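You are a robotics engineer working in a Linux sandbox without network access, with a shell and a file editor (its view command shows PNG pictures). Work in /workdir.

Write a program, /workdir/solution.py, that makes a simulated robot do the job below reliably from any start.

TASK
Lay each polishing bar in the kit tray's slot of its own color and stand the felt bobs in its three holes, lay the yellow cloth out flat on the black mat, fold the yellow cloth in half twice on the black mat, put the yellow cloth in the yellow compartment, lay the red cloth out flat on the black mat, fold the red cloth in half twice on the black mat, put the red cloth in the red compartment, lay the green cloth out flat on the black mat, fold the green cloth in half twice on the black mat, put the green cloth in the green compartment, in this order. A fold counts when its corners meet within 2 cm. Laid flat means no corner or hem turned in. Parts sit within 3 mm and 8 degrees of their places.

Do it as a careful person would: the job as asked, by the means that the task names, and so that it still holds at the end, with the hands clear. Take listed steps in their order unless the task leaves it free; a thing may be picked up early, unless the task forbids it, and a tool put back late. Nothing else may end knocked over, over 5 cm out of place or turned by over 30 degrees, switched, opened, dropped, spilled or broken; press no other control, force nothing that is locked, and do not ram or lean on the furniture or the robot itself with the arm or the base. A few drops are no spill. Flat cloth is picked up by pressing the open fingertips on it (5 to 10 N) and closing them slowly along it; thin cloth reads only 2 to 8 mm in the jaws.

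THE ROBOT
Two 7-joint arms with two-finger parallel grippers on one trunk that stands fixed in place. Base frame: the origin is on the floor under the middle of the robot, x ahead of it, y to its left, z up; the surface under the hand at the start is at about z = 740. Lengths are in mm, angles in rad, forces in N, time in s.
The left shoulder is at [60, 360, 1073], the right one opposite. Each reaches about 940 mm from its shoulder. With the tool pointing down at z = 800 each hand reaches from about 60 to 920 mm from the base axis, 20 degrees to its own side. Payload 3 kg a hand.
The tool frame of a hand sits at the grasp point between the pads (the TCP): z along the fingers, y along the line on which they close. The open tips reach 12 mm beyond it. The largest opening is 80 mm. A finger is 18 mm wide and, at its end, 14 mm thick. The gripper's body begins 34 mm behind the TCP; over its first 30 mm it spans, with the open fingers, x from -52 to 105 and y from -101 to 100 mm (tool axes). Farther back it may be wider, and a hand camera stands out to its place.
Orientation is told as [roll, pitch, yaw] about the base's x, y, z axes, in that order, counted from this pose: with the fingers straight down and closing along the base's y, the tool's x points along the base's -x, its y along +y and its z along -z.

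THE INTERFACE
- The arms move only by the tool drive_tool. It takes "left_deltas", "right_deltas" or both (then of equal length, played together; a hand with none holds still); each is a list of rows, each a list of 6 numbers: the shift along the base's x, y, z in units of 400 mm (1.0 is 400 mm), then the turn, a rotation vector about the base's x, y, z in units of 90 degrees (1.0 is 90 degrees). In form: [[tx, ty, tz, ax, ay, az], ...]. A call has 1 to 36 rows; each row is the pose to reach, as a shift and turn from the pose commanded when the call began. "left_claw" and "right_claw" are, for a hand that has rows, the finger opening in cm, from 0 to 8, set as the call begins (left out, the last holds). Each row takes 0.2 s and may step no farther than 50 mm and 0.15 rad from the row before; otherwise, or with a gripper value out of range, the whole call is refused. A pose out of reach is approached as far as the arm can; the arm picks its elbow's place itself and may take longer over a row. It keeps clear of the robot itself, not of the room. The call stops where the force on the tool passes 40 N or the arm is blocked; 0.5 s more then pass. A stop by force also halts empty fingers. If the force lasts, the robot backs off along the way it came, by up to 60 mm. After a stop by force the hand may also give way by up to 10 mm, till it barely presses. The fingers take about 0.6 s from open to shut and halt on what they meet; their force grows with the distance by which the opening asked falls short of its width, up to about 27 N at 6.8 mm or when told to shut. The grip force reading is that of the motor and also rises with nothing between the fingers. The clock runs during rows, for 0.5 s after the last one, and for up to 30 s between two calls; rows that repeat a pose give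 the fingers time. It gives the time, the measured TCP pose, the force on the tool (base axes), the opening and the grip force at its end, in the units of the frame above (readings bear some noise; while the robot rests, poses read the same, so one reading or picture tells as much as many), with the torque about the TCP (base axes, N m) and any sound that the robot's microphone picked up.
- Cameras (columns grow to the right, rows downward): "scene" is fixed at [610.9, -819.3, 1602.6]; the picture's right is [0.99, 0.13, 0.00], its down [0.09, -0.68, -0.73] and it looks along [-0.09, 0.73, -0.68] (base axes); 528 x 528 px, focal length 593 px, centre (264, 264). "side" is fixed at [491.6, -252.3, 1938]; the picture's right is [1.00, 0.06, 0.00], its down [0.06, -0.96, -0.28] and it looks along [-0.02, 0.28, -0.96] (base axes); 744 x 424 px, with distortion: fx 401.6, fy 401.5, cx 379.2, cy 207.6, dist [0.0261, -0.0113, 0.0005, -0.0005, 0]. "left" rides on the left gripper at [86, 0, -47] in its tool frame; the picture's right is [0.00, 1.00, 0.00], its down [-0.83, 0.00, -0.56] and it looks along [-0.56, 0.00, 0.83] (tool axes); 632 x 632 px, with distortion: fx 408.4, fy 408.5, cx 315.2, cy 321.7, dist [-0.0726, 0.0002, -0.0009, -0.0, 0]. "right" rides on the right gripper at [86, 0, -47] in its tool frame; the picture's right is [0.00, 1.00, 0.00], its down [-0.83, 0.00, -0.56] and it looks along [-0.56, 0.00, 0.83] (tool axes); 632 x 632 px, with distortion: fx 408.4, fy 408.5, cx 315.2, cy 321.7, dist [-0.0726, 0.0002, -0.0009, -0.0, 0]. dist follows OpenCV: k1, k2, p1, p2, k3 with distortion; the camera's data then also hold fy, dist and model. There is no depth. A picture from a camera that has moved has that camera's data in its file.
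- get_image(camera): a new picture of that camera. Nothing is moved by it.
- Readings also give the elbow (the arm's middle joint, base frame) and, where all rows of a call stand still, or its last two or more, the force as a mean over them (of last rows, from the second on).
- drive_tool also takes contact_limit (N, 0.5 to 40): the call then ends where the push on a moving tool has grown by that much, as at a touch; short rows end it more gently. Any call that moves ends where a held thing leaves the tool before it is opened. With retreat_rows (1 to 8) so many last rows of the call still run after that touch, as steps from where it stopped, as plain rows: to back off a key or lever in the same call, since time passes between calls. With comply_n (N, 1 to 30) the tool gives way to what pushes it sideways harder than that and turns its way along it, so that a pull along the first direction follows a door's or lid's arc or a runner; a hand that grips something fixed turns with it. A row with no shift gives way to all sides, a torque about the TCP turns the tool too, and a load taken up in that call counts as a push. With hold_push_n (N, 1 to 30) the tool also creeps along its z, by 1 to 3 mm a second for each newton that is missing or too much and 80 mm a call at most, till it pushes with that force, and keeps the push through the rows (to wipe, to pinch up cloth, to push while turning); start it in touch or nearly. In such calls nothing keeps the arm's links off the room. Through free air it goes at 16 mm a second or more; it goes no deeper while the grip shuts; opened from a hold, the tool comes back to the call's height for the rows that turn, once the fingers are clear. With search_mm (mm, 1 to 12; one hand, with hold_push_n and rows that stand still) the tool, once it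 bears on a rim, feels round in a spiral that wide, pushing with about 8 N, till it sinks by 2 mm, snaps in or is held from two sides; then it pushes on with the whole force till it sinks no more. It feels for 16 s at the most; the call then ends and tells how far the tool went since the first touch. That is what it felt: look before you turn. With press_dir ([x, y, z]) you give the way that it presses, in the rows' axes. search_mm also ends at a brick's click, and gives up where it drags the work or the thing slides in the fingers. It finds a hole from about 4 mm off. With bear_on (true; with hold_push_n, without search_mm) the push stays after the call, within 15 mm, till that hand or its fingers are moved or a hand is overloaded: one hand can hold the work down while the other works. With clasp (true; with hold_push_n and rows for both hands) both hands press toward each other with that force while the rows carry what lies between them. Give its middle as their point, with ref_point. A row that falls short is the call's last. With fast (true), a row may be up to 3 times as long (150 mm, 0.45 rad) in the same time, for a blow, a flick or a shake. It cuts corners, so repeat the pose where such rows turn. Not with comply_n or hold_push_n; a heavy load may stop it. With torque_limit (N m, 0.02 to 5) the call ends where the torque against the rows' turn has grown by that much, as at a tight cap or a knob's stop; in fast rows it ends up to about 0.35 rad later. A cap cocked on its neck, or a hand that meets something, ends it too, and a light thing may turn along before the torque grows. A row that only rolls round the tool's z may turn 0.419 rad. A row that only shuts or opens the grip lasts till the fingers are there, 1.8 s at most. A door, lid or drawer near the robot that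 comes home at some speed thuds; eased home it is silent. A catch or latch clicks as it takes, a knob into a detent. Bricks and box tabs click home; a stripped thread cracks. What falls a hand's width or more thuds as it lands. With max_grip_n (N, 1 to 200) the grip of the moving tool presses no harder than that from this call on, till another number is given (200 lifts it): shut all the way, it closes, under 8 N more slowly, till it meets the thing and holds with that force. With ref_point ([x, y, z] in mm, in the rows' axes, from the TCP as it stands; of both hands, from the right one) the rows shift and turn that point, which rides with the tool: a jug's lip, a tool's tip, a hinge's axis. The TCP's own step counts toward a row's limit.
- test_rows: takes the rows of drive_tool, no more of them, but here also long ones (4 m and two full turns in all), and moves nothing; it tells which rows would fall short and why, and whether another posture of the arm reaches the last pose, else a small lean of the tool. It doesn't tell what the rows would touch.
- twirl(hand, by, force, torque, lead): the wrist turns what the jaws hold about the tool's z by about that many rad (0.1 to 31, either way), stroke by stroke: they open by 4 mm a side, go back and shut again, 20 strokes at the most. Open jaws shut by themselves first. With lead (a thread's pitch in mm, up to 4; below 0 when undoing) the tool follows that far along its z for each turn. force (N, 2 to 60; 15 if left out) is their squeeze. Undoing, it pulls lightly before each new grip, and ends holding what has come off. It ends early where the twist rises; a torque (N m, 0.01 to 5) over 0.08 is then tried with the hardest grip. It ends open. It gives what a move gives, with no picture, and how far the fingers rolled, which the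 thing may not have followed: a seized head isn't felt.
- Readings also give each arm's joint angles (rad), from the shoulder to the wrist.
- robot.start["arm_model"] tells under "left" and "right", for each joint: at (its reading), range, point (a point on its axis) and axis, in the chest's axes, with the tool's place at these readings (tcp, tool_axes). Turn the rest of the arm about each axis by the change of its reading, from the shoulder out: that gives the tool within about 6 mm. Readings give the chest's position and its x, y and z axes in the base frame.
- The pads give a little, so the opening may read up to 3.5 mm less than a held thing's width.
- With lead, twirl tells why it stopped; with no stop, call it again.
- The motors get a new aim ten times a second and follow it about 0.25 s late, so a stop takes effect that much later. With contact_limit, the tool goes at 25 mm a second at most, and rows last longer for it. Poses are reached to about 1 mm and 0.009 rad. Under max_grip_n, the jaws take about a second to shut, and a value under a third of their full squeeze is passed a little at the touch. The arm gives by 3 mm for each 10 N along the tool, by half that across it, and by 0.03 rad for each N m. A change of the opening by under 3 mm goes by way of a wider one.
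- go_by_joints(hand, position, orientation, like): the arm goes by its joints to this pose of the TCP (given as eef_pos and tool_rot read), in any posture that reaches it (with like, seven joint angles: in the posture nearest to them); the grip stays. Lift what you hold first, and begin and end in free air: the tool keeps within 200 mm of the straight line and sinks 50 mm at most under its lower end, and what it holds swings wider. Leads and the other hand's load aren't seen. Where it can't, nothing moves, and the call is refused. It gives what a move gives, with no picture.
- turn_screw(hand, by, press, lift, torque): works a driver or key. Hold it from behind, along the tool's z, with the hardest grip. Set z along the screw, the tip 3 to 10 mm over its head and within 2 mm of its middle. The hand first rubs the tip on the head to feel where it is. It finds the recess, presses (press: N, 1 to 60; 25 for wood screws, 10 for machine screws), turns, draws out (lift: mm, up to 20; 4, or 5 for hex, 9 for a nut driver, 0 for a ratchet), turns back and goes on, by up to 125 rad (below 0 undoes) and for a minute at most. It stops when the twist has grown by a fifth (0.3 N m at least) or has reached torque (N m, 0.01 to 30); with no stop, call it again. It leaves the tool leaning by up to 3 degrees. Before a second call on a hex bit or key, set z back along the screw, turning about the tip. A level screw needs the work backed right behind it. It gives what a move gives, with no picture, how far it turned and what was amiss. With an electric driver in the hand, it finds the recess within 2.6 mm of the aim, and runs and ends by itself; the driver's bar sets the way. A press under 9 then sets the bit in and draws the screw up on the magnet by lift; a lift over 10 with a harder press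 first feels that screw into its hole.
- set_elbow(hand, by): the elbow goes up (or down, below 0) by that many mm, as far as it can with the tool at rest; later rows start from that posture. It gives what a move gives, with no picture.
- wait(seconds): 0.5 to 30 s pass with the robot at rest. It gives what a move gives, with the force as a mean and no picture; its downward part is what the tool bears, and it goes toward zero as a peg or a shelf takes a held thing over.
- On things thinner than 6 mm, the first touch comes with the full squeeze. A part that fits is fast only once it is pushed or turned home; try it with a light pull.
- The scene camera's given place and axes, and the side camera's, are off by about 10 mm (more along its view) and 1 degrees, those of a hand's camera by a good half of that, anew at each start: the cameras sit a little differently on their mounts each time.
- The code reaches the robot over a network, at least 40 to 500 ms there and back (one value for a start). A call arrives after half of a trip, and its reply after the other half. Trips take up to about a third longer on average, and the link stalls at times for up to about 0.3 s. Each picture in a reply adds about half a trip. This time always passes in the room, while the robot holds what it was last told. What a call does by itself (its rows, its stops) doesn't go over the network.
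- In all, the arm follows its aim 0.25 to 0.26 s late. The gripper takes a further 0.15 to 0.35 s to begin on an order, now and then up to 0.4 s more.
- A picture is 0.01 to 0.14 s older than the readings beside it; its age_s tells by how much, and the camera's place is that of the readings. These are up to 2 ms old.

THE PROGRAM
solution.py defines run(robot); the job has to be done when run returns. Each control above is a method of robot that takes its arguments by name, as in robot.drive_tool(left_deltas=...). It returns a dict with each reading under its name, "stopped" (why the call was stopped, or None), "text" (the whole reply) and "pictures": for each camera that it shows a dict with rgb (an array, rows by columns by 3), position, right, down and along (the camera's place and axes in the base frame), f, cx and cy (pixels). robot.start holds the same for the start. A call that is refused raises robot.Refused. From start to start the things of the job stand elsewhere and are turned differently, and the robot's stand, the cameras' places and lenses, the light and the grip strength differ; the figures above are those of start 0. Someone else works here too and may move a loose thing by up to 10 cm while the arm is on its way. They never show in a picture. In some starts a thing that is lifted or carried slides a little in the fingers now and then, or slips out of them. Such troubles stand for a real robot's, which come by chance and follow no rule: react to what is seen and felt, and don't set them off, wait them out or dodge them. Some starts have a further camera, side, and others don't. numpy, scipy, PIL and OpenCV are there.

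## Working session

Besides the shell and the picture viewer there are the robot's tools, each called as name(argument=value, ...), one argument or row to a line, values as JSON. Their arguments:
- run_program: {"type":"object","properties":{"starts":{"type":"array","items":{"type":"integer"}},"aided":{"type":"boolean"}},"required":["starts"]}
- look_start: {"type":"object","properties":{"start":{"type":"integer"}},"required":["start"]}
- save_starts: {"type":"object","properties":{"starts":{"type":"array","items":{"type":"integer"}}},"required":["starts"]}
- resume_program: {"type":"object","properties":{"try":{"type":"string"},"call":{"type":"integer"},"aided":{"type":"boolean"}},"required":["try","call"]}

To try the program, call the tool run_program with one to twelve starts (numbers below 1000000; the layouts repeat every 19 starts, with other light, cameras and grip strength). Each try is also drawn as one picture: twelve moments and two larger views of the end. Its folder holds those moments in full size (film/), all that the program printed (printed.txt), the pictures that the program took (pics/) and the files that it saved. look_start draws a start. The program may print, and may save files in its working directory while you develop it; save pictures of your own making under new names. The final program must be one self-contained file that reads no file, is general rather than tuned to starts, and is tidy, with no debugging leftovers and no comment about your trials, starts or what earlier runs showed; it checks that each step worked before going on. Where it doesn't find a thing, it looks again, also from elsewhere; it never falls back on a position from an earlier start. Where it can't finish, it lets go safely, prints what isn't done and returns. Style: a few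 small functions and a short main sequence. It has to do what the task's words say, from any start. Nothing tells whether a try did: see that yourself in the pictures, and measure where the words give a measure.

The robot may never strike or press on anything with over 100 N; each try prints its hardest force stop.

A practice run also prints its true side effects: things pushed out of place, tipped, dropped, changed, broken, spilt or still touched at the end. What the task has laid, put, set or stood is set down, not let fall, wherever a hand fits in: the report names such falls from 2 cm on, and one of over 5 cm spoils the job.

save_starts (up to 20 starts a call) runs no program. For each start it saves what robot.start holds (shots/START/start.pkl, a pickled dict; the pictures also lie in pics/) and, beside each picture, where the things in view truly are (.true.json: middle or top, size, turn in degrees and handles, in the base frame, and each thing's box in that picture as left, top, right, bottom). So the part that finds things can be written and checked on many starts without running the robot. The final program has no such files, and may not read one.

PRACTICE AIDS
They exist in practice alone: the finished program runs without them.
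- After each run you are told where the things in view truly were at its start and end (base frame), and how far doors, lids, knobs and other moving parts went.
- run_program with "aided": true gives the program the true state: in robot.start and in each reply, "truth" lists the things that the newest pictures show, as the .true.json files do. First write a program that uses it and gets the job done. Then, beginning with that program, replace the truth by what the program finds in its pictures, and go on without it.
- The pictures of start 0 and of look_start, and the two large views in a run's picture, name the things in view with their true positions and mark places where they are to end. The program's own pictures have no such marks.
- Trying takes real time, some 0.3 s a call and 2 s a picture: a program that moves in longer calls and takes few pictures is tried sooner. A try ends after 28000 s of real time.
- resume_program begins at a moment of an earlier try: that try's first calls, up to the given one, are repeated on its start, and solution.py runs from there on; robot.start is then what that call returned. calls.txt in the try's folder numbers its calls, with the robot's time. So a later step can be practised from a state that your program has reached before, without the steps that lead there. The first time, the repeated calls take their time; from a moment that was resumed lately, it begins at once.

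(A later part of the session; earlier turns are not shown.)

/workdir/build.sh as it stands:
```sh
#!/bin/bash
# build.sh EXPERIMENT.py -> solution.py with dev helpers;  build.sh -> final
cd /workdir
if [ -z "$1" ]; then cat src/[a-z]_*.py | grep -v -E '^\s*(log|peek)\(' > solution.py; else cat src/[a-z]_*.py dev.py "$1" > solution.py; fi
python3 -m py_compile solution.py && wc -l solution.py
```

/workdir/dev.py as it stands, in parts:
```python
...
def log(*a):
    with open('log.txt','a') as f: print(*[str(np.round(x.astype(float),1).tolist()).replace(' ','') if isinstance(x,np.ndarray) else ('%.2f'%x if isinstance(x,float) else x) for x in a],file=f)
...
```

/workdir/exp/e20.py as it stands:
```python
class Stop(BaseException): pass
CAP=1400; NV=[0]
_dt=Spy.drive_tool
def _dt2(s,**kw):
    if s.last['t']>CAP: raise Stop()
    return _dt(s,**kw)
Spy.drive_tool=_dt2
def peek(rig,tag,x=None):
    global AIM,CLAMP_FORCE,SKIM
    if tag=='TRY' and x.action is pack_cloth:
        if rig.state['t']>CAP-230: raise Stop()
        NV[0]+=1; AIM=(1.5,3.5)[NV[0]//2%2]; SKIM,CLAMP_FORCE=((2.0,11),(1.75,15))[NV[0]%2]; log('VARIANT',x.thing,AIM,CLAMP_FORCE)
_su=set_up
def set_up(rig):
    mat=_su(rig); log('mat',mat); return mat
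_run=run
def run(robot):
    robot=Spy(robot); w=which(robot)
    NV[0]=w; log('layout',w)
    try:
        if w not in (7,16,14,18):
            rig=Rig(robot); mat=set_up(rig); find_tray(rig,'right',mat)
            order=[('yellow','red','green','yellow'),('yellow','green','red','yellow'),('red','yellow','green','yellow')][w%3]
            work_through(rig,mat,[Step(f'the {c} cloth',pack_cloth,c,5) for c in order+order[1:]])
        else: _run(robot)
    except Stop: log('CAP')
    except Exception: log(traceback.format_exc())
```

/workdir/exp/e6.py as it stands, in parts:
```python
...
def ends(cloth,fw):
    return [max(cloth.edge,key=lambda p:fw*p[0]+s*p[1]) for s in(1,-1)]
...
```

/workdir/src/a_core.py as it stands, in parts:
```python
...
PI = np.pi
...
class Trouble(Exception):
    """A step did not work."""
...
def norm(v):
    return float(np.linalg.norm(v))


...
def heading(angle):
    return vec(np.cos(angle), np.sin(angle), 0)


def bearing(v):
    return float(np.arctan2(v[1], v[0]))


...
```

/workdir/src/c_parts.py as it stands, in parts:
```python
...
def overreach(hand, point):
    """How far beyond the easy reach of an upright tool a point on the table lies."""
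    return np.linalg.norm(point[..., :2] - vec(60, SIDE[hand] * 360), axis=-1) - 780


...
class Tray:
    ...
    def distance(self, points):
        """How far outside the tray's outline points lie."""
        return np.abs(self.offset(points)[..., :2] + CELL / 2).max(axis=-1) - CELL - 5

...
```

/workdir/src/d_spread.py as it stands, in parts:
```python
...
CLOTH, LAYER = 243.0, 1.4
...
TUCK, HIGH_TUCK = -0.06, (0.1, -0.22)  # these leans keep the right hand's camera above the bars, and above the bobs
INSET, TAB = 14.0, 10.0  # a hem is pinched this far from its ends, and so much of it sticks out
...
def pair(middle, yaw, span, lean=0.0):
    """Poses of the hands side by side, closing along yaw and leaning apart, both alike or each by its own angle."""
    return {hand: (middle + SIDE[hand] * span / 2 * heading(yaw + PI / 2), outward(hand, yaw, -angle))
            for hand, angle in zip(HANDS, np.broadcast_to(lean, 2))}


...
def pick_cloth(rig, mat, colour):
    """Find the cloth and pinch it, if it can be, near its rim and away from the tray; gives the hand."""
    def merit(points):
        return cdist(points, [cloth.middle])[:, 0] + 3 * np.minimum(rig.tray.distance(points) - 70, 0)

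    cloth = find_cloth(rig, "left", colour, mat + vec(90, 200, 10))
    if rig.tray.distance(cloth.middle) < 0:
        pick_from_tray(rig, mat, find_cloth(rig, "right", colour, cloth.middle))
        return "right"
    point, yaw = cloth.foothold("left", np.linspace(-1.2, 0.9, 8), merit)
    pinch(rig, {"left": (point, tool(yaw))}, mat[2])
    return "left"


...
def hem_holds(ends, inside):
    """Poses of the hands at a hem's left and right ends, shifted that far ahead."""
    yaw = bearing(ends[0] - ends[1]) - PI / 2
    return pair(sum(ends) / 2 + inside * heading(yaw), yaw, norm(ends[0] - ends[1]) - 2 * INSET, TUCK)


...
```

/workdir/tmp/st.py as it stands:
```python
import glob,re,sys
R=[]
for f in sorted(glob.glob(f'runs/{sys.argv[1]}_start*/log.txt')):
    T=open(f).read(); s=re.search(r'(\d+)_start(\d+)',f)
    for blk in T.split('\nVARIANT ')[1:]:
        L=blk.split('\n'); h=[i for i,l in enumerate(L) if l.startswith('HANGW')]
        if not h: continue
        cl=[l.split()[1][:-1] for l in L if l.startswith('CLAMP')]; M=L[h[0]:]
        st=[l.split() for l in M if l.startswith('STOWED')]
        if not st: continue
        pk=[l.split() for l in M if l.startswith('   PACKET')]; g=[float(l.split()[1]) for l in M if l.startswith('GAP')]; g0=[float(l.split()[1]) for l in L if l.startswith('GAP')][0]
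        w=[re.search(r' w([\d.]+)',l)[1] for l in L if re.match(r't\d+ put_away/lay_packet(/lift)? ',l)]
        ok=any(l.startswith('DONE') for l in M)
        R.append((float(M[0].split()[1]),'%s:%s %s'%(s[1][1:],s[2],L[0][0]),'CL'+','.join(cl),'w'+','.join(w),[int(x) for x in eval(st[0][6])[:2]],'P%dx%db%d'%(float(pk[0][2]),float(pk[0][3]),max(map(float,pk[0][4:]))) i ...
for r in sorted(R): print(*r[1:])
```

View /workdir/tmp/m.png

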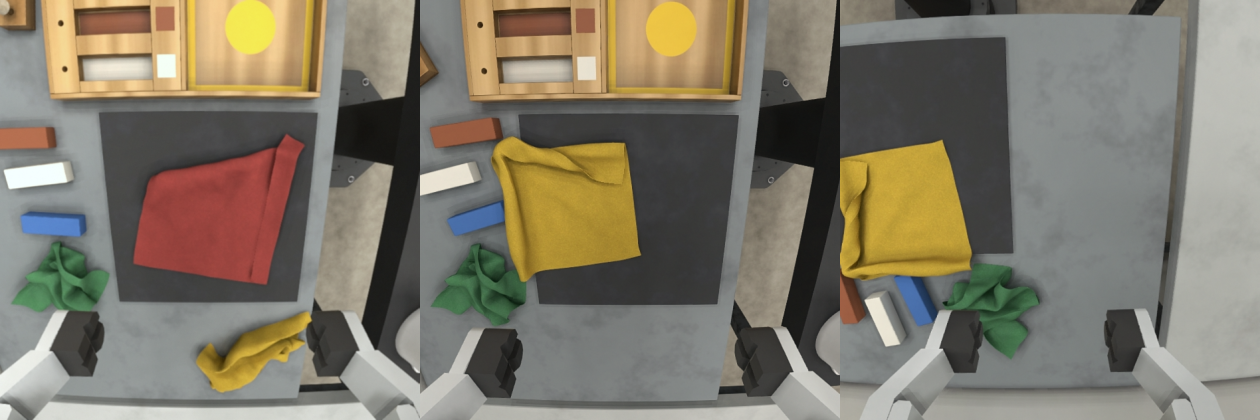

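```bash
cd /workdir && python3 - <<'E'
p='src/d_spread.py'; s=open(p).read()
s=s.replace('''    yaw = bearing(ends[0] - ends[1]) - PI / 2
    return pair(sum(ends) / 2 + inside * heading(yaw), yaw, norm(ends[0] - ends[1]) - 2 * INSET, TUCK)
''','''    yaw, span = bearing(ends[0] - ends[1]) - PI / 2, norm(ends[0] - ends[1]) - 2 * INSET
    if span < CLOTH / 2:
        raise Trouble("the hem is too short for both hands")
    return pair(sum(ends) / 2 + inside * heading(yaw), yaw, span, TUCK)
''')
s=s.replace('''    """Find the cloth and pinch it, if it can be, near its rim and away from the tray; gives the hand."""
    def merit(points):
        return cdist(points, [cloth.middle])[:, 0] + 3 * np.minimum(rig.tray.distance(points) - 70, 0)
''','''    """Find the cloth and pinch it, if it can be, near its rim and away from the tray and the shoulder; gives the hand."""
    def merit(points):
        room = 3 * np.minimum(rig.tray.distance(points), 70) + 0.25 * np.minimum(overreach("left", points), -290)
        return cdist(points, [cloth.middle])[:, 0] + room
''')
open(p,'w').write(s)
E
python3 - <<'E'
import glob,re,numpy as np
P=lambda h,l:np.array(eval(re.search(r' %s(\[[^\]]*\])'%h,l)[1]))
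R=[]
for f in sorted(glob.glob('/workdir/runs/0[23][7890]_start*/log.txt')):
    if '/020' in f: continue
    L=open(f).read().split('\n')
    for i,l in enumerate(L):
        if 'lay_anew/pinch/touch n' in l and 'travel' in L[i-1] and ' r[' in l and ' l[' in l:
            nx=[x.split()[1] for x in L[i:i+60] if x.startswith('CLOTH')][:2]
            R.append((round(np.linalg.norm(P('l',l)-P('r',l))),'meet' in l,nx))
print(sorted(R)[:16])
E
./build.sh exp/e20.py && ./py tmp/mock.py 2>&1| tail -3; grep -c Traceback /tmp/mock/log.txt
```

```text
[(114, True, []), (117, True, ['0.468']), (134, False, ['0.659']), (135, False, ['0.716', '0.659']), (138, False, ['0.781', '1.014']), (147, False, ['0.803', '0.997']), (148, False, ['0.869', '0.993']), (149, False, ['0.651', '0.614']), (150, False, ['0.777', '0.944']), (154, False, ['0.766', '0.909']), (159, False, ['0.840', '1.005']), (164, False, ['0.823', '1.002']), (165, False, ['0.895', '0.994']), (166, False, ['0.529']), (166, False, ['0.684', '0.601']), (166, False, ['0.778', '0.904'])]
1480 solution.py
the green cloth: done
the red cloth: done
the yellow cloth: done
0
```

run_program(
  starts=[0,1,2,3,4,7,8,10,12,13,16,17],
  aided=true,
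)

```text
start 0: the program ran to its end; ended at 1395 s after 783 calls; force stops 1, the hardest at 40 N; side effects: none; picture: runs/031_start0/film.png
truly, at the start (base frame, mm): felt bob middle [728.0, -94.0, 772.0], turned -62.0 degrees; felt bob middle [747.0, -129.0, 772.0], turned -62.0 degrees; felt bob middle [766.0, -165.0, 772.0], turned -62.0 degrees; white polishing bar middle [732.0, 62.0, 752.0], turned -96.0 degrees; brown polishing bar middle [690.0, 1.0, 752.0], turned -97.0 degrees; blue polishing bar middle [714.0, 140.0, 752.0], turned -94.0 degrees; yellow cloth middle [430.0, 384.0, 755.0]; black mat top [480.0, 130.0, 743.0], turned -90.0 degrees; yellow compartment top [427.0, -122.0, 746.0], turned -90.0 degrees; red cloth middle [602.0, 380.0, 753.0]; red compartment top [427.0, -288.0, 746.0], turned -90.0 degrees; green cloth middle [716.0, 236.0, 755.0]; green compartment top [593.0, -288.0, 746.0], turned -90.0 degrees; cream impeller middle [385.0, -550.0, 746.0], turned -76.0 degrees; hose tail middle [560.0, -545.0, 776.0], turned -90.0 degrees; cream impeller middle [467.0, -550.0, 746.0], turned -68.0 degrees
truly, at the end (base frame, mm): felt bob middle [728.0, -94.0, 772.0], turned -62.0 degrees; felt bob middle [747.0, -129.0, 772.0], turned -62.0 degrees; felt bob middle [766.0, -165.0, 772.0], turned -62.0 degrees; white polishing bar middle [732.0, 62.0, 752.0], turned -96.0 degrees; brown polishing bar middle [729.0, -12.0, 752.0], turned -110.0 degrees; blue polishing bar middle [714.0, 140.0, 752.0], turned -94.0 degrees; yellow cloth middle [424.0, -127.0, 751.0]; black mat top [480.0, 130.0, 743.0], turned -90.0 degrees; yellow compartment top [427.0, -122.0, 746.0], turned -90.0 degrees; red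 cloth middle [423.0, -290.0, 750.0]; red compartment top [427.0, -288.0, 746.0], turned -90.0 degrees; green cloth middle [590.0, -292.0, 751.0]; green compartment top [593.0, -288.0, 746.0], turned -90.0 degrees; red poppet middle [560.0, -489.0, 765.0], turned -90.0 degrees; polishing kit tray middle [510.0, -205.0, 757.0], turned -90.0 degrees; small drilled block middle [560.0, -515.0, 751.0], turned -90.0 degrees
the yellow cloth: the cloth does not lie flat
the yellow cloth: done
the red cloth: done
the green cloth: done
the yellow cloth: done

start 1: the program ran to its end; ended at 1192 s after 600 calls; force stops 4, the hardest at 40 N; side effects: none; picture: runs/031_start1/film.png
truly, at the start (base frame, mm): felt bob middle [761.0, -102.0, 772.0], turned -120.0 degrees; felt bob middle [741.0, -137.0, 772.0], turned -120.0 degrees; felt bob middle [721.0, -172.0, 772.0], turned -120.0 degrees; white polishing bar middle [714.0, 56.0, 752.0], turned -87.0 degrees; brown polishing bar middle [690.0, -2.0, 752.0], turned -92.0 degrees; blue polishing bar middle [722.0, 137.0, 752.0], turned -81.0 degrees; yellow cloth middle [430.0, 384.0, 755.0]; black mat top [480.0, 130.0, 743.0], turned -90.0 degrees; yellow compartment top [427.0, -122.0, 746.0], turned -90.0 degrees; red cloth middle [602.0, 380.0, 753.0]; red compartment top [427.0, -288.0, 746.0], turned -90.0 degrees; green cloth middle [716.0, 236.0, 755.0]; green compartment top [593.0, -288.0, 746.0], turned -90.0 degrees; narrow drilled block middle [741.0, -137.0, 751.0], turned -120.0 degrees; polishing kit tray middle [510.0, -205.0, 757.0], turned -90.0 degrees; red poppet middle [560.0, -489.0, 765.0], turned -90.0 degrees
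truly, at the end (base frame, mm): felt bob middle [761.0, -102.0, 772.0], turned -120.0 degrees; felt bob middle [741.0, -137.0, 772.0], turned -120.0 degrees; felt bob middle [721.0, -172.0, 772.0], turned -120.0 degrees; white polishing bar middle [738.0, 61.0, 752.0], turned -80.0 degrees; brown polishing bar middle [690.0, -2.0, 752.0], turned -92.0 degrees; blue polishing bar middle [722.0, 137.0, 752.0], turned -81.0 degrees; yellow cloth middle [431.0, -129.0, 755.0]; black mat top [480.0, 130.0, 743.0], turned -90.0 degrees; yellow compartment top [427.0, -122.0, 746.0], turned -90.0 degrees; red cloth middle [602.0, 380.0, 753.0]; red compartment top [427.0, -288.0, 746.0], turned -90.0 degrees; green cloth middle [717.0, 237.0, 755.0]; green compartment top [593.0, -288.0, 746.0], turned -90.0 degrees; polishing kit tray middle [510.0, -205.0, 757.0], turned -90.0 degrees; red poppet middle [560.0, -489.0, 765.0], turned -90.0 degrees; narrow drilled block middle [741.0, -137.0, 751.0], turned -120.0 degrees
the yellow cloth: the cloth does not lie flat
the yellow cloth: the corners are 19 mm apart
the yellow cloth: the cloth does not lie flat
the yellow cloth: done

start 2: the program ran to its end; ended at 1348 s after 749 calls; force stops 4, the hardest at 40 N; side effects: none; picture: runs/031_start2/film.png
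truly, at the start (base frame, mm): felt bob middle [797.0, 0.0, 772.0], turned -66.0 degrees; felt bob middle [813.0, -37.0, 772.0], turned -66.0 degrees; felt bob middle [830.0, -73.0, 772.0], turned -66.0 degrees; white polishing bar middle [690.0, 58.0, 752.0], turned -87.0 degrees; brown polishing bar middle [701.0, 0.0, 752.0], turned -83.0 degrees; blue polishing bar middle [736.0, 131.0, 752.0], turned -77.0 degrees; yellow cloth middle [430.0, 384.0, 755.0]; black mat top [480.0, 130.0, 743.0], turned -90.0 degrees; yellow compartment top [427.0, -122.0, 746.0], turned -90.0 degrees; red cloth middle [602.0, 380.0, 753.0]; red compartment top [427.0, -288.0, 746.0], turned -90.0 degrees; green cloth middle [716.0, 236.0, 755.0]; green compartment top [593.0, -288.0, 746.0], turned -90.0 degrees; cream impeller middle [385.0, -550.0, 746.0], turned -76.0 degrees; hose tail middle [560.0, -545.0, 776.0], turned -90.0 degrees; cream impeller middle [467.0, -550.0, 746.0], turned -68.0 degrees
truly, at the end (base frame, mm): felt bob middle [797.0, 0.0, 772.0], turned -66.0 degrees; felt bob middle [813.0, -37.0, 772.0], turned -66.0 degrees; felt bob middle [830.0, -73.0, 772.0], turned -66.0 degrees; white polishing bar middle [737.0, 68.0, 752.0], turned -79.0 degrees; brown polishing bar middle [701.0, 0.0, 752.0], turned -83.0 degrees; blue polishing bar middle [736.0, 131.0, 752.0], turned -77.0 degrees; yellow cloth middle [504.0, 148.0, 750.0]; black mat top [480.0, 130.0, 743.0], turned -90.0 degrees; yellow compartment top [427.0, -122.0, 746.0], turned -90.0 degrees; red cloth middle [427.0, -286.0, 751.0]; red compartment top [427.0, -288.0, 746.0], turned -90.0 degrees; green cloth middle [591.0, -288.0, 751.0]; green compartment top [593.0, -288.0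, 746.0], turned -90.0 degrees; red poppet middle [560.0, -489.0, 765.0], turned -90.0 degrees; hose tail middle [560.0, -545.0, 776.0], turned -90.0 degrees; cream impeller middle [467.0, -550.0, 746.0], turned -68.0 degrees
the red cloth: done
the yellow cloth: done
the green cloth: done
the yellow cloth: the second fold is not neat

start 3: the program ran to its end; ended at 1311 s after 681 calls; force stops 1, the hardest at 40 N; side effects: none; picture: runs/031_start3/film.png
truly, at the start (base frame, mm): felt bob middle [727.0, -130.0, 772.0], turned -59.0 degrees; felt bob middle [748.0, -164.0, 772.0], turned -59.0 degrees; felt bob middle [768.0, -198.0, 772.0], turned -59.0 degrees; white polishing bar middle [680.0, 59.0, 752.0], turned -82.0 degrees; brown polishing bar middle [712.0, 5.0, 752.0], turned -87.0 degrees; blue polishing bar middle [692.0, 132.0, 752.0], turned -108.0 degrees; yellow cloth middle [430.0, 384.0, 755.0]; black mat top [480.0, 130.0, 743.0], turned -90.0 degrees; yellow compartment top [427.0, -122.0, 746.0], turned -90.0 degrees; red cloth middle [602.0, 380.0, 753.0]; red compartment top [427.0, -288.0, 746.0], turned -90.0 degrees; green cloth middle [716.0, 236.0, 755.0]; green compartment top [593.0, -288.0, 746.0], turned -90.0 degrees; polishing kit tray middle [510.0, -205.0, 757.0], turned -90.0 degrees; narrow drilled block middle [748.0, -164.0, 751.0], turned -59.0 degrees; red poppet middle [560.0, -489.0, 765.0], turned -90.0 degrees
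truly, at the end (base frame, mm): felt bob middle [727.0, -130.0, 772.0], turned -59.0 degrees; felt bob middle [748.0, -164.0, 772.0], turned -59.0 degrees; felt bob middle [768.0, -198.0, 772.0], turned -59.0 degrees; white polishing bar middle [733.0, 74.0, 752.0], turned -67.0 degrees; brown polishing bar middle [713.0, 5.0, 752.0], turned -86.0 degrees; blue polishing bar middle [692.0, 132.0, 752.0], turned -108.0 degrees; yellow cloth middle [424.0, -125.0, 751.0]; black mat top [480.0, 130.0, 743.0], turned -90.0 degrees; yellow compartment top [427.0, -122.0, 746.0], turned -90.0 degrees; red cloth middle [466.0, 126.0, 744.0]; red compartment top [427.0, -288.0, 746.0], turned -90.0 degrees; green cloth middle [716.0, 237.0, 755.0]; green compartment top [593.0, -288.0, 746.0], turned -90.0 degrees; red poppet middle [560.0, -489.0, 765.0], turned -90.0 degrees; hose tail middle [560.0, -545.0, 776.0], turned -90.0 degrees; cream impeller middle [467.0, -550.0, 746.0], turned -68.0 degrees
the yellow cloth: the cloth does not lie flat
the yellow cloth: a corner is turned in
the yellow cloth: a corner is turned in
the yellow cloth: done
the red cloth: a corner is turned in

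start 4: the program ran to its end; ended at 1309 s after 735 calls; force stops 7, the hardest at 40 N; side effects: none; picture: runs/031_start4/film.png
truly, at the start (base frame, mm): felt bob middle [762.0, -127.0, 772.0], turned -100.0 degrees; felt bob middle [755.0, -167.0, 772.0], turned -100.0 degrees; felt bob middle [748.0, -206.0, 772.0], turned -100.0 degrees; white polishing bar middle [693.0, 59.0, 752.0], turned -78.0 degrees; brown polishing bar middle [731.0, -1.0, 752.0], turned -95.0 degrees; blue polishing bar middle [741.0, 123.0, 752.0], turned -82.0 degrees; yellow cloth middle [430.0, 384.0, 755.0]; black mat top [480.0, 130.0, 743.0], turned -90.0 degrees; yellow compartment top [427.0, -122.0, 746.0], turned -90.0 degrees; red cloth middle [602.0, 380.0, 753.0]; red compartment top [427.0, -288.0, 746.0], turned -90.0 degrees; green cloth middle [716.0, 236.0, 755.0]; green compartment top [593.0, -288.0, 746.0], turned -90.0 degrees; polishing kit tray middle [510.0, -205.0, 757.0], turned -90.0 degrees; narrow drilled block middle [755.0, -167.0, 751.0], turned -100.0 degrees
truly, at the end (base frame, mm): felt bob middle [762.0, -127.0, 772.0], turned -100.0 degrees; felt bob middle [755.0, -167.0, 772.0], turned -100.0 degrees; felt bob middle [748.0, -206.0, 772.0], turned -100.0 degrees; white polishing bar middle [739.0, 65.0, 752.0], turned -75.0 degrees; brown polishing bar middle [738.0, -2.0, 752.0], turned -98.0 degrees; blue polishing bar middle [741.0, 123.0, 752.0], turned -82.0 degrees; yellow cloth middle [477.0, 147.0, 758.0]; black mat top [480.0, 130.0, 743.0], turned -90.0 degrees; yellow compartment top [427.0, -122.0, 746.0], turned -90.0 degrees; red cloth middle [440.0, -295.0, 751.0]; red compartment top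 [427.0, -288.0, 746.0], turned -90.0 degrees; green cloth middle [589.0, -290.0, 751.0]; green compartment top [593.0, -288.0, 746.0], turned -90.0 degrees; red poppet middle [560.0, -489.0, 765.0], turned -90.0 degrees; hose tail middle [560.0, -545.0, 776.0], turned -90.0 degrees; cream impeller middle [467.0, -550.0, 746.0], turned -68.0 degrees
the yellow cloth: the cloth does not lie flat
the yellow cloth: done
the green cloth: done
the red cloth: done
the yellow cloth: the fingers missed the cloth

start 7: the program ran to its end; ended at 1178 s after 591 calls; force stops 0; side effects: none; picture: runs/031_start7/film.png
truly, at the start (base frame, mm): felt bob middle [746.0, -133.0, 772.0], turned -85.0 degrees; felt bob middle [749.0, -173.0, 772.0], turned -85.0 degrees; felt bob middle [753.0, -212.0, 772.0], turned -85.0 degrees; white polishing bar middle [707.0, 57.0, 752.0], turned -77.0 degrees; brown polishing bar middle [690.0, -2.0, 752.0], turned -92.0 degrees; blue polishing bar middle [738.0, 131.0, 752.0], turned -76.0 degrees; yellow cloth middle [430.0, 384.0, 755.0]; black mat top [480.0, 130.0, 743.0], turned -90.0 degrees; yellow compartment top [427.0, -122.0, 746.0], turned -90.0 degrees; red cloth middle [602.0, 380.0, 753.0]; red compartment top [427.0, -288.0, 746.0], turned -90.0 degrees; green cloth middle [716.0, 236.0, 755.0]; green compartment top [593.0, -288.0, 746.0], turned -90.0 degrees; narrow drilled block middle [749.0, -173.0, 751.0], turned -85.0 degrees; polishing kit tray middle [510.0, -205.0, 757.0], turned -90.0 degrees
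truly, at the end (base frame, mm): felt bob middle [658.0, -171.0, 780.0], turned -45.0 degrees; felt bob middle [658.0, -119.0, 780.0], turned -44.0 degrees; felt bob middle [658.0, -67.0, 780.0], turned -84.0 degrees; white polishing bar middle [595.0, -67.0, 775.0], turned -89.0 degrees; brown polishing bar middle [594.0, -119.0, 775.0], turned -90.0 degrees; blue polishing bar middle [596.0, -170.0, 775.0], turned -90.0 degrees; yellow cloth middle [425.0, -117.0, 751.0]; black mat top [480.0, 130.0, 743.0], turned -90.0 degrees; yellow compartment top [429.0, -120.0, 746.0], turned -90.0 degrees; red cloth middle [464.0, 127.0, 744.0]; red compartment top [430.0, -286.0, 746.0], turned -90.0 degrees; green cloth middle [716.0, 238.0, 755.0]; green compartment top [596.0, -285.0, 746.0], turned -90.0 degrees; red poppet middle [560.0, -489.0, 765.0], turned -90.0 degrees; hose tail middle [560.0, -545.0, 776.0], turned -90.0 degrees; cream impeller middle [467.0, -550.0, 746.0], turned -68.0 degrees
laying the brown bar: done
laying the white bar: done
laying the blue bar: done
standing bob 1: done
standing bob 2: done
standing bob 3: done
packing the yellow cloth: done
packing the red cloth: the cloth does not lie flat
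packing the red cloth: the cloth does not lie flat

start 8: the program ran to its end; ended at 1380 s after 658 calls; force stops 2, the hardest at 40 N; side effects: none; picture: runs/031_start8/film.png
truly, at the start (base frame, mm): felt bob middle [761.0, -61.0, 772.0], turned -96.0 degrees; felt bob middle [757.0, -101.0, 772.0], turned -96.0 degrees; felt bob middle [753.0, -141.0, 772.0], turned -96.0 degrees; white polishing bar middle [721.0, 51.0, 752.0], turned -81.0 degrees; brown polishing bar middle [690.0, -2.0, 752.0], turned -92.0 degrees; blue polishing bar middle [709.0, 144.0, 752.0], turned -91.0 degrees; yellow cloth middle [430.0, 384.0, 755.0]; black mat top [480.0, 130.0, 743.0], turned -90.0 degrees; yellow compartment top [427.0, -122.0, 746.0], turned -90.0 degrees; red cloth middle [602.0, 380.0, 753.0]; red compartment top [427.0, -288.0, 746.0], turned -90.0 degrees; green cloth middle [716.0, 236.0, 755.0]; green compartment top [593.0, -288.0, 746.0], turned -90.0 degrees; polishing kit tray middle [510.0, -205.0, 757.0], turned -90.0 degrees; narrow drilled block middle [757.0, -101.0, 751.0], turned -96.0 degrees
truly, at the end (base frame, mm): felt bob middle [761.0, -61.0, 772.0], turned -96.0 degrees; felt bob middle [757.0, -101.0, 772.0], turned -96.0 degrees; felt bob middle [753.0, -141.0, 772.0], turned -96.0 degrees; white polishing bar middle [739.0, 55.0, 752.0], turned -78.0 degrees; brown polishing bar middle [737.0, -11.0, 752.0], turned -107.0 degrees; blue polishing bar middle [709.0, 144.0, 752.0], turned -91.0 degrees; yellow cloth middle [560.0, 130.0, 750.0]; black mat top [480.0, 130.0, 743.0], turned -90.0 degrees; yellow compartment top [427.0, -122.0, 746.0], turned -90.0 degrees; red cloth middle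 [425.0, -289.0, 750.0]; red compartment top [427.0, -288.0, 746.0], turned -90.0 degrees; green cloth middle [597.0, -286.0, 749.0]; green compartment top [593.0, -288.0, 746.0], turned -90.0 degrees; red poppet middle [560.0, -489.0, 765.0], turned -90.0 degrees; hose tail middle [560.0, -545.0, 776.0], turned -90.0 degrees; cream impeller middle [467.0, -550.0, 746.0], turned -68.0 degrees
the red cloth: done
the yellow cloth: done
the green cloth: done
the yellow cloth: the cloth does not lie flat

start 10: the program ran to its end; ended at 1244 s after 679 calls; force stops 1, the hardest at 40 N; side effects: none; picture: runs/031_start10/film.png
truly, at the start (base frame, mm): felt bob middle [737.0, -75.0, 772.0], turned -103.0 degrees; felt bob middle [729.0, -114.0, 772.0], turned -103.0 degrees; felt bob middle [720.0, -153.0, 772.0], turned -103.0 degrees; white polishing bar middle [720.0, 54.0, 752.0], turned -89.0 degrees; brown polishing bar middle [700.0, 5.0, 752.0], turned -93.0 degrees; blue polishing bar middle [698.0, 123.0, 752.0], turned -72.0 degrees; yellow cloth middle [429.0, 384.0, 755.0]; black mat top [480.0, 130.0, 743.0], turned -90.0 degrees; yellow compartment top [427.0, -122.0, 746.0], turned -90.0 degrees; red cloth middle [602.0, 380.0, 753.0]; red compartment top [427.0, -288.0, 746.0], turned -90.0 degrees; green cloth middle [716.0, 237.0, 755.0]; green compartment top [593.0, -288.0, 746.0], turned -90.0 degrees; polishing kit tray middle [510.0, -205.0, 757.0], turned -90.0 degrees; narrow drilled block middle [729.0, -114.0, 751.0], turned -103.0 degrees
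truly, at the end (base frame, mm): felt bob middle [737.0, -75.0, 772.0], turned -103.0 degrees; felt bob middle [729.0, -114.0, 772.0], turned -103.0 degrees; felt bob middle [720.0, -153.0, 772.0], turned -103.0 degrees; white polishing bar middle [740.0, 58.0, 752.0], turned -84.0 degrees; brown polishing bar middle [738.0, -1.0, 752.0], turned -103.0 degrees; blue polishing bar middle [698.0, 123.0, 752.0], turned -72.0 degrees; yellow cloth middle [425.0, -124.0, 751.0]; black mat top [480.0, 130.0, 743.0], turned -90.0 degrees; yellow compartment top [427.0, -122.0, 746.0], turned -90.0 degrees; red cloth middle [602.0, 380.0, 753.0]; red compartment top [427.0, -288.0, 746.0], turned -90.0 degrees; green cloth middle [589.0, -293.0, 751.0]; green compartment top [593.0, -288.0, 746.0], turned -90.0 degrees; polishing kit tray middle [510.0, -205.0, 757.0], turned -90.0 degrees; red poppet middle [560.0, -489.0, 765.0], turned -90.0 degrees; narrow drilled block middle [729.0, -114.0, 751.0], turned -103.0 degrees
the yellow cloth: the corners are 22 mm apart
the yellow cloth: the corners are 19 mm apart
the yellow cloth: done
the green cloth: done

start 12: the program ran to its end; ended at 1401 s after 695 calls; force stops 0; side effects: pk green is still touched; picture: runs/031_start12/film.png
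truly, at the start (base frame, mm): felt bob middle [799.0, -73.0, 772.0], turned -102.0 degrees; felt bob middle [790.0, -112.0, 772.0], turned -102.0 degrees; felt bob middle [782.0, -151.0, 772.0], turned -102.0 degrees; white polishing bar middle [727.0, 52.0, 752.0], turned -78.0 degrees; brown polishing bar middle [706.0, -3.0, 752.0], turned -92.0 degrees; blue polishing bar middle [695.0, 126.0, 752.0], turned -87.0 degrees; yellow cloth middle [429.0, 384.0, 755.0]; black mat top [480.0, 130.0, 743.0], turned -90.0 degrees; yellow compartment top [427.0, -122.0, 746.0], turned -90.0 degrees; red cloth middle [602.0, 380.0, 753.0]; red compartment top [427.0, -288.0, 746.0], turned -90.0 degrees; green cloth middle [716.0, 237.0, 755.0]; green compartment top [593.0, -288.0, 746.0], turned -90.0 degrees; polishing kit tray middle [510.0, -205.0, 757.0], turned -90.0 degrees; narrow drilled block middle [790.0, -112.0, 751.0], turned -102.0 degrees
truly, at the end (base frame, mm): felt bob middle [799.0, -73.0, 772.0], turned -102.0 degrees; felt bob middle [790.0, -112.0, 772.0], turned -102.0 degrees; felt bob middle [782.0, -151.0, 772.0], turned -102.0 degrees; white polishing bar middle [739.0, 54.0, 752.0], turned -76.0 degrees; brown polishing bar middle [706.0, -3.0, 752.0], turned -92.0 degrees; blue polishing bar middle [695.0, 126.0, 752.0], turned -87.0 degrees; yellow cloth middle [426.0, -120.0, 751.0]; black mat top [480.0, 130.0, 743.0], turned -90.0 degrees; yellow compartment top [427.0, -122.0, 746.0], turned -90.0 degrees; red cloth middle [426.0, -291.0, 750.0]; red compartment top [427.0, -288.0, 746.0], turned -90.0 degrees; green cloth middle [491.0, 146.0, 749.0]; green compartment top [593.0, -288.0, 746.0], turned -90.0 degrees; polishing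 kit tray middle [510.0, -205.0, 757.0], turned -90.0 degrees; narrow drilled block middle [790.0, -112.0, 751.0], turned -102.0 degrees
the yellow cloth: done
the red cloth: a corner is turned in
the red cloth: the cloth does not lie flat
the red cloth: done

start 13: the program ran to its end; ended at 1400 s after 736 calls; force stops 0; side effects: pk red is still touched; picture: runs/031_start13/film.png
truly, at the start (base frame, mm): felt bob middle [749.0, -66.0, 772.0], turned -93.0 degrees; felt bob middle [747.0, -106.0, 772.0], turned -93.0 degrees; felt bob middle [745.0, -146.0, 772.0], turned -93.0 degrees; white polishing bar middle [729.0, 57.0, 752.0], turned -81.0 degrees; brown polishing bar middle [690.0, -2.0, 752.0], turned -92.0 degrees; blue polishing bar middle [732.0, 120.0, 752.0], turned -99.0 degrees; yellow cloth middle [430.0, 384.0, 755.0]; black mat top [480.0, 130.0, 743.0], turned -90.0 degrees; yellow compartment top [427.0, -122.0, 746.0], turned -90.0 degrees; red cloth middle [602.0, 380.0, 753.0]; red compartment top [427.0, -288.0, 746.0], turned -90.0 degrees; green cloth middle [716.0, 236.0, 755.0]; green compartment top [593.0, -288.0, 746.0], turned -90.0 degrees; cream impeller middle [385.0, -550.0, 746.0], turned -76.0 degrees; cream impeller middle [467.0, -550.0, 746.0], turned -68.0 degrees; cream impeller middle [385.0, -635.0, 746.0], turned -90.0 degrees
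truly, at the end (base frame, mm): felt bob middle [749.0, -66.0, 772.0], turned -93.0 degrees; felt bob middle [747.0, -106.0, 772.0], turned -93.0 degrees; felt bob middle [745.0, -146.0, 772.0], turned -93.0 degrees; white polishing bar middle [740.0, 58.0, 752.0], turned -80.0 degrees; brown polishing bar middle [690.0, -2.0, 752.0], turned -92.0 degrees; blue polishing bar middle [732.0, 120.0, 752.0], turned -99.0 degrees; yellow cloth middle [426.0, -125.0, 750.0]; black mat top [480.0, 130.0, 743.0], turned -90.0 degrees; yellow compartment top [427.0, -122.0, 746.0], turned -90.0 degrees; red cloth middle [492.0, 70.0, 1126.0]; red compartment top [427.0, -288.0, 746.0], turned -90.0 degrees; green cloth middle [595.0, -294.0, 751.0]; green compartment top [593.0, -288.0, 746.0], turned -90.0 degrees; polishing kit tray middle [510.0, -205.0, 757.0], turned -90.0 degrees; narrow drilled block middle [747.0, -106.0, 751.0], turned -93.0 degrees
the yellow cloth: a corner is turned in
the yellow cloth: a corner is turned in
the yellow cloth: done
the green cloth: done

start 16: the program ran to its end; ended at 1218 s after 657 calls; force stops 1, the hardest at 40 N; side effects: none; picture: runs/031_start16/film.png
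truly, at the start (base frame, mm): felt bob middle [784.0, -5.0, 772.0], turned -86.0 degrees; felt bob middle [786.0, -45.0, 772.0], turned -86.0 degrees; felt bob middle [789.0, -85.0, 772.0], turned -86.0 degrees; white polishing bar middle [729.0, 58.0, 752.0], turned -76.0 degrees; brown polishing bar middle [686.0, 1.0, 752.0], turned -91.0 degrees; blue polishing bar middle [695.0, 145.0, 752.0], turned -90.0 degrees; yellow cloth middle [430.0, 384.0, 755.0]; black mat top [480.0, 130.0, 743.0], turned -90.0 degrees; yellow compartment top [427.0, -122.0, 746.0], turned -90.0 degrees; red cloth middle [602.0, 380.0, 753.0]; red compartment top [427.0, -288.0, 746.0], turned -90.0 degrees; green cloth middle [716.0, 236.0, 755.0]; green compartment top [593.0, -288.0, 746.0], turned -90.0 degrees; cream impeller middle [385.0, -550.0, 746.0], turned -76.0 degrees; cream impeller middle [467.0, -550.0, 746.0], turned -68.0 degrees; cream impeller middle [385.0, -635.0, 746.0], turned -90.0 degrees
truly, at the end (base frame, mm): felt bob middle [656.0, -173.0, 780.0], turned -48.0 degrees; felt bob middle [656.0, -120.0, 780.0], turned -47.0 degrees; felt bob middle [656.0, -69.0, 780.0], turned -85.0 degrees; white polishing bar middle [594.0, -69.0, 775.0], turned -90.0 degrees; brown polishing bar middle [592.0, -121.0, 775.0], turned -90.0 degrees; blue polishing bar middle [593.0, -172.0, 775.0], turned -90.0 degrees; yellow cloth middle [424.0, -123.0, 751.0]; black mat top [480.0, 130.0, 743.0], turned -90.0 degrees; yellow compartment top [427.0, -120.0, 746.0], turned -90.0 degrees; red cloth middle [467.0, 125.0, 744.0]; red compartment top [426.0, -286.0, 746.0], turned -90.0 degrees; green cloth middle [716.0, 237.0, 755.0]; green compartment top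 [592.0, -287.0, 746.0], turned -90.0 degrees; red poppet middle [560.0, -489.0, 765.0], turned -90.0 degrees; hose tail middle [560.0, -545.0, 776.0], turned -90.0 degrees; cream impeller middle [467.0, -550.0, 746.0], turned -68.0 degrees
laying the brown bar: done
laying the white bar: done
laying the blue bar: done
standing bob 1: done
standing bob 2: done
standing bob 3: done
packing the yellow cloth: the cloth stays rolled up
packing the yellow cloth: the cloth does not lie flat
packing the yellow cloth: done
packing the red cloth: a corner is turned in

start 17: the program ran to its end; ended at 1204 s after 611 calls; force stops 0; side effects: none; picture: runs/031_start17/film.png
truly, at the start (base frame, mm): felt bob middle [811.0, -42.0, 772.0], turned -106.0 degrees; felt bob middle [800.0, -81.0, 772.0], turned -106.0 degrees; felt bob middle [789.0, -119.0, 772.0], turned -106.0 degrees; white polishing bar middle [784.0, 114.0, 752.0], turned -91.0 degrees; brown polishing bar middle [789.0, 52.0, 752.0], turned -88.0 degrees; blue polishing bar middle [764.0, 173.0, 752.0], turned -109.0 degrees; yellow cloth middle [480.0, 434.0, 755.0]; black mat top [530.0, 180.0, 743.0], turned -90.0 degrees; yellow compartment top [477.0, -72.0, 746.0], turned -90.0 degrees; red cloth middle [652.0, 430.0, 753.0]; red compartment top [477.0, -238.0, 746.0], turned -90.0 degrees; green cloth middle [766.0, 286.0, 755.0]; green compartment top [643.0, -238.0, 746.0], turned -90.0 degrees; cream impeller middle [435.0, -585.0, 746.0], turned -90.0 degrees; cream impeller middle [435.0, -500.0, 746.0], turned -76.0 degrees; cream impeller middle [517.0, -585.0, 746.0], turned -99.0 degrees
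truly, at the end (base frame, mm): felt bob middle [811.0, -42.0, 772.0], turned -106.0 degrees; felt bob middle [800.0, -81.0, 772.0], turned -106.0 degrees; felt bob middle [789.0, -119.0, 772.0], turned -106.0 degrees; white polishing bar middle [784.0, 114.0, 752.0], turned -91.0 degrees; brown polishing bar middle [789.0, 52.0, 752.0], turned -88.0 degrees; blue polishing bar middle [764.0, 173.0, 752.0], turned -109.0 degrees; yellow cloth middle [452.0, 431.0, 753.0]; black mat top [530.0, 180.0, 743.0], turned -90.0 degrees; yellow compartment top [477.0, -72.0, 746.0], turned -90.0 degrees; red cloth middle [472.0, -240.0, 751.0]; red compartment top [477.0, -238.0, 746.0], turned -90.0 degrees; green cloth middle [766.0, 287.0, 755.0]; green compartment top [643.0, -238.0, 746.0], turned -90.0 degrees; red poppet middle [610.0, -439.0, 765.0], turned -90.0 degrees; cream impeller middle [517.0, -500.0, 746.0], turned -68.0 degrees; polishing kit tray middle [560.0, -155.0, 757.0], turned -90.0 degrees
the red cloth: the cloth does not lie flat
the red cloth: the cloth does not lie flat
the red cloth: the second fold is not neat
the red cloth: the second fold is not neat
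the red cloth: done
```

```bash
cd /workdir && python3 tmp/f2.py 031 v; python3 tmp/st.py 031; python3 tmp/s2.py 031 0 1 3 4 7 8 12 13 16 17 | grep -E '^[0-9]|!(the cloth|a corner|the fingers)' | cut -c1-150
```

```text
1.50,11 THICK g 0 B13 l0.3/0.2 r2.1/2.1 l2.1/2.1 z6.9  sp124>130* w2.1 P130x128b1 G8
1.50,11 THICK r 12 B15 l2.4/2.4 r2.2/2.2 z6.7  sp121>128 w2.4 P128x128b2 G0
1.50,11 THICK r 4 B15 l0.7/0.0 r2.5/2.2 l2.3/2.3 z6.4 !l sp123>130* w2.3 P132x129b0 G7
1.50,11 THICK y 13 B15 l3.3/2.9 r2.4/2.1 z7.2  sp124>130* w3.2 P128x126b0 G4
1.50,11 THICK y 2 B16 l2.3/2.2 r2.0/2.0 z6.7  sp122>128* w2.2 P126x125b0 G5
1.50,11 bad r 17 B16 l2.4/1.7 r1.8/1.8 z6.9  sp124>130 w1.8 P141x133b12
1.50,11 bad y 10 B16 l0.0/0.0 r2.3/2.6 l2.0/2.0 z6.9  sp123>128* w2.0 P137x134b2 G19
1.50,11 thin y 7 B15 l0.1/0.1 r2.3/2.3 l2.4/2.4 z6.7  sp122>130 w2.4 P126x124b1 G14
1.50,15 THICK g 13 B14 l3.0/2.9 r2.0/1.9 z6.9  sp123>131 w2.9 P130x126b0 G12
1.50,15 THICK g 2 B14 l2.5/2.5 r1.9/1.9 z6.8  sp126>130* w2.5 P129x128b0 G9
1.50,15 THICK r 8 B18 l2.5/2.3 r2.6/2.5 z6.8  sp125>129* w2.3 P128x127b0 G9
1.50,15 THICK y 0 B15 l2.5/2.4 r2.5/2.4 z7.1 !l sp122>128* w2.6 P128x127b1 G8
1.50,15 THICK y 10 B14 l1.8/1.8 r2.3/2.2 z6.8  sp124>132 w1.8 P125x125b0 G12
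1.50,15 THICK y 12 B16 l2.1/2.1 r2.0/2.0 z6.9  sp121>124* w2.0 P128x124b1 G6
1.50,15 bad g 12 B14 l2.5/2.5 r1.9/1.9 z7.1  sp122>129 w2.4 P129x128b0 G8
1.50,15 bad r 17 B18 l1.8/1.8 r2.0/1.9 z6.8  sp119>129 w1.7 P142x130b17
1.50,15 thin y 1 B14 l2.3/2.3 r3.5/1.7 z7.0  sp123>128* w2.3 P134x125b2 G7
3.50,11 THICK g 10 B16 l2.6/2.6 r1.8/1.8 z7.4  sp120>127 w2.6 P131x129b2 G12
3.50,11 THICK r 17 B17 l2.9/2.9 r2.7/2.4 z7.4  sp119>128 w3.0 P128x126b1 G11
3.50,11 THICK y 0 B15 l3.7/3.2 r2.1/2.1 z7.0  sp121>129 w3.2 P127x126b1 G8
3.50,11 THICK y 4 B15 l3.2/3.2 r2.4/2.2 z7.0  sp123>131 w3.8 P127x125b2 G5
3.50,11 THICK y 8 B19 l1.8/1.8 r2.1/2.1 z6.9  sp123>126* w1.8 P126x124b0 G8
3.50,11 bad y 2 B16 l2.1/2.1 r2.9/2.2 z6.7  sp122>129 w2.4 P138x132b9
3.50,15 THICK g 4 B13 l3.4/3.4 r2.3/2.2 z7.3  sp122>130 w3.4 P129x129b1 G8
3.50,15 THICK g 8 B15 l2.6/2.4 r2.0/2.0 z7.2  sp121>126* w2.7 P131x127b1 G4
3.50,15 THICK r 0 B15 l2.9/2.9 r2.2/2.1 z6.9  sp126>132* w2.9 P129x129b0 G4
3.50,15 THICK r 2 B15 l1.5/1.5 r2.3/2.3 z7.1  sp121>130 w1.5 P131x130b0 G9
3.50,15 THICK y 10 B13 l2.5/2.4 r2.5/2.5 z7.2  sp120>125* w2.0 P130x130b2 G9
3.50,15 THICK y 16 B16 l0.0/0.0 r2.4/2.4 l2.2/2.2 z7.4  sp116>124 w2.2 P126x126b0 G6
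3.50,15 THICK y 3 B14 l2.5/2.5 r1.9/1.9 z7.3  sp121>125* w2.5 P127x125b0 G8
3.50,15 bad y 1 B16 l2.5/2.7 r2.4/2.4 z7.3  sp119>126* w2.6 P128x121b1 G18
31:10 y CL10.7,2.9 w2.7,2.7,2.7,2.7 [-3, -6] P141x133b9 G9>21 FAIL
31:8 g CL7.7,6.1 w2.7,2.7,2.7,2.7 [4, 4] P126x124b1 G4>14 ok
31:4 r CL11.1,5.9 w3.2,3.2,3.2,3.6 [12, -7] P132x128b2 G7>5 ok
31:7 y CL3.4 w3.4,3.4,3.4,3.4 [-4, 7] P134x126b7 G14>16 ok
31:1 y CL4.5 w4.1,4.1,4.1,4.1 [4, -9] P138x123b1 G7>14 ok
31:2 r CL7.7,6.0 w5.2,5.2,5.2,5.2 [-1, 5] P133x119b0 G9>7 ok
31:12 y CL5.3 w5.2,5.3,5.2,5.2 [-1, 7] P138x122b1 G6>6 ok
31:2 y CL7.6,5.4 w5.4,5.4,5.4,5.4 [-3, 4] P132x119b1 G5>4 ok
31:10 y CL7.8,6.0 w5.5,5.5,5.4,5.5 [-2, 0] P125x117b1 G12>11 ok
31:3 y CL6.2 w5.5,5.6,5.4,5.4 [-2, 0] P126x116b0 G8>7 ok
31:2 g CL5.8 w5.7,5.7,5.7,5.7 [-1, 0] P124x120b1 G9>6 ok
31:8 y CL7.7,5.8 w5.9,5.9,5.9,5.9 [-2, 1] P132x119b0 G8>8 ok
31:0 y CL6.5 w6.0,6.0,5.9,6.0 [-2, -6] P138x123b9 G8>9 ok
31:4 y CL8.4,6.2 w6.2,6.1,6.1,6.1 [1, 0] P126x121b2 G5>6 ok
31:13 y CL8.4,6.2 w6.2,6.2,6.1,6.1 [0, -1] P125x122b0 G4>5 ok
31:17 r CL6.3 w6.2,6.2,6.2,6.2 [-4, 0] P125x119b1 G11>9 ok
31:0 g CL8.2,6.4 w6.3,6.3,6.1,6.0 [-2, -1] P126x121b0 G8>5 ok
31:10 g CL6.3 w6.3,6.3,6.2,6.3 [-4, -3] P123x120b1 G12>11 ok
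31:12 r CL6.5 w6.4,6.4,6.4,6.4 [0, -1] P126x119b0 G0>0 ok
31:16 y CL7.7,6.8 w6.4,6.4,6.4,6.4 [-2, -1] P127x119b0 G6>6 ok
31:8 r CL6.9 w6.4,6.4,6.7,6.8 [-2, 0] P124x122b0 G9>7 ok
31:0 y CL6.9 w6.5,6.5,6.4,6.5 [0, -2] P144x120b2 G8>6 ok
31:13 g CL7.2 w6.6,6.6,6.5,6.6 [1, -9] P136x116b0 G12>11 ok
31:0 r CL8.1,6.7 w7.0,7.0,7.0,7.0 [-3, -1] P124x122b0 G4>5 ok
31:4 g CL8.9,7.2 w7.3,7.3,7.3,7.3 [-2, -1] P123x120b0 G8>7 ok
0 
  t39 V yellow,1.50,15 L272 T24:.53 O25:.44 !the cloth does not lie flat
1 
  t42 V yellow,3.50,11 L192 L231 L297 T24:.41 L300 T31:.55 O32:.77 A33:.88 d34:.99[12,12,9,13]Q[247,241,226,243]s16 A35:.89 d36:.99[13,13,10,11]Q[249,
  t653 V yellow,1.50,11 L280 T62:.58 O63:.79 A64:.88 d65:1[18,10,10,12]Q[236,238,246,244]s7 A66:.88 d67:1[12,10,9,12]Q[241,241,244,244]s9 !the cloth d
3 
  t43 V yellow,1.50,11 L294 T18:.43 O19:.24 !the cloth does not lie flat
  t165 V yellow,1.50,15 L308 T27:.32 L292 T37:.40 L286 T44:.47 O45:.80 A46:.81 d47:1[11,10,10,28]Q[244,244,241,242]s11 !a corner is turned in
  t474 V yellow,3.50,11 L272 T55:.51 O56:.74 A57:.81 d58:.99[29,14,12,10]Q[239,244,244,236]s10 !a corner is turned in
  t1070 V red,1.50,11 L225 L300 T110:.45 O111:.94 A112:.90 d113:1[31,12,11,15]Q[246,247,243,241]s13 !a corner is turned in
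4 
  t38 V yellow,1.50,15 L312 T18:.30 L290 T25:.43 O26:.53 !the cloth does not lie flat
  t1167 V yellow,1.50,15 L289 T110:.48 !the fingers missed the cloth
7 
  t761 V red,1.50,15 L194 L257 L297 T82:.49 O83:.37 !the cloth does not lie flat
  t933 V red,3.50,11 L283 T91:.49 O92:.76 A93:.93 d94:1[12,19,11,10]Q[244,244,245,245]s6 A95:.90 d96:1[10,17,10,13]Q[243,247,245,243]s5 !the cloth doe
8 
  t1152 V yellow,1.50,11 L250 L258 T105:.52 O106:.62 A107:.47 !the cloth does not lie flat
12 
  t357 V red,3.50,11 L229 L255 L282 T45:.53 O46:.77 A47:.87 d48:1[11,9,12,9]Q[244,243,244,243]s11 A49:.89 d50:1[14,10,12,21]Q[248,245,244,245]s10 !a c
  t647 V red,3.50,15 L273 T61:.50 O62:.34 !the cloth does not lie flat
13 
  t42 V yellow,3.50,11 L254 L266 T21:.48 O22:.80 A23:.88 d24:1[13,12,12,17]Q[241,241,242,242]s4 A25:.88 d26:1[14,11,13,29]Q[243,242,240,243]s13 !a cor
  t291 V yellow,3.50,15 L274 T34:.53 O35:.75 A36:.87 d37:.98[17,10,10,10]Q[236,243,244,235]s4 A38:.88 d39:1[20,10,9,12]Q[241,247,245,238]s4 !a corner 
16 
  t267 V yellow,1.50,15 L296 T50:.27 L283 T57:.41 L280 T64:.30 !the cloth stays rolled up
  t480 V yellow,3.50,11 L207 L290 T78:.67 O79:.60 A80:.72 A81:.65 !the cloth does not lie flat
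  t1036 V red,1.50,11 L307 T110:.45 O111:.74 A112:.89 d113:1[10,10,10,21]Q[243,243,246,246]s12 !a corner is turned in
17 
  t43 V red,3.50,11 L297 T18:.48 O19:.42 !the cloth does not lie flat
  t157 V red,3.50,15 L273 T27:.56 O28:.58 A29:.59 A30:.56 !the cloth does not lie flat
```

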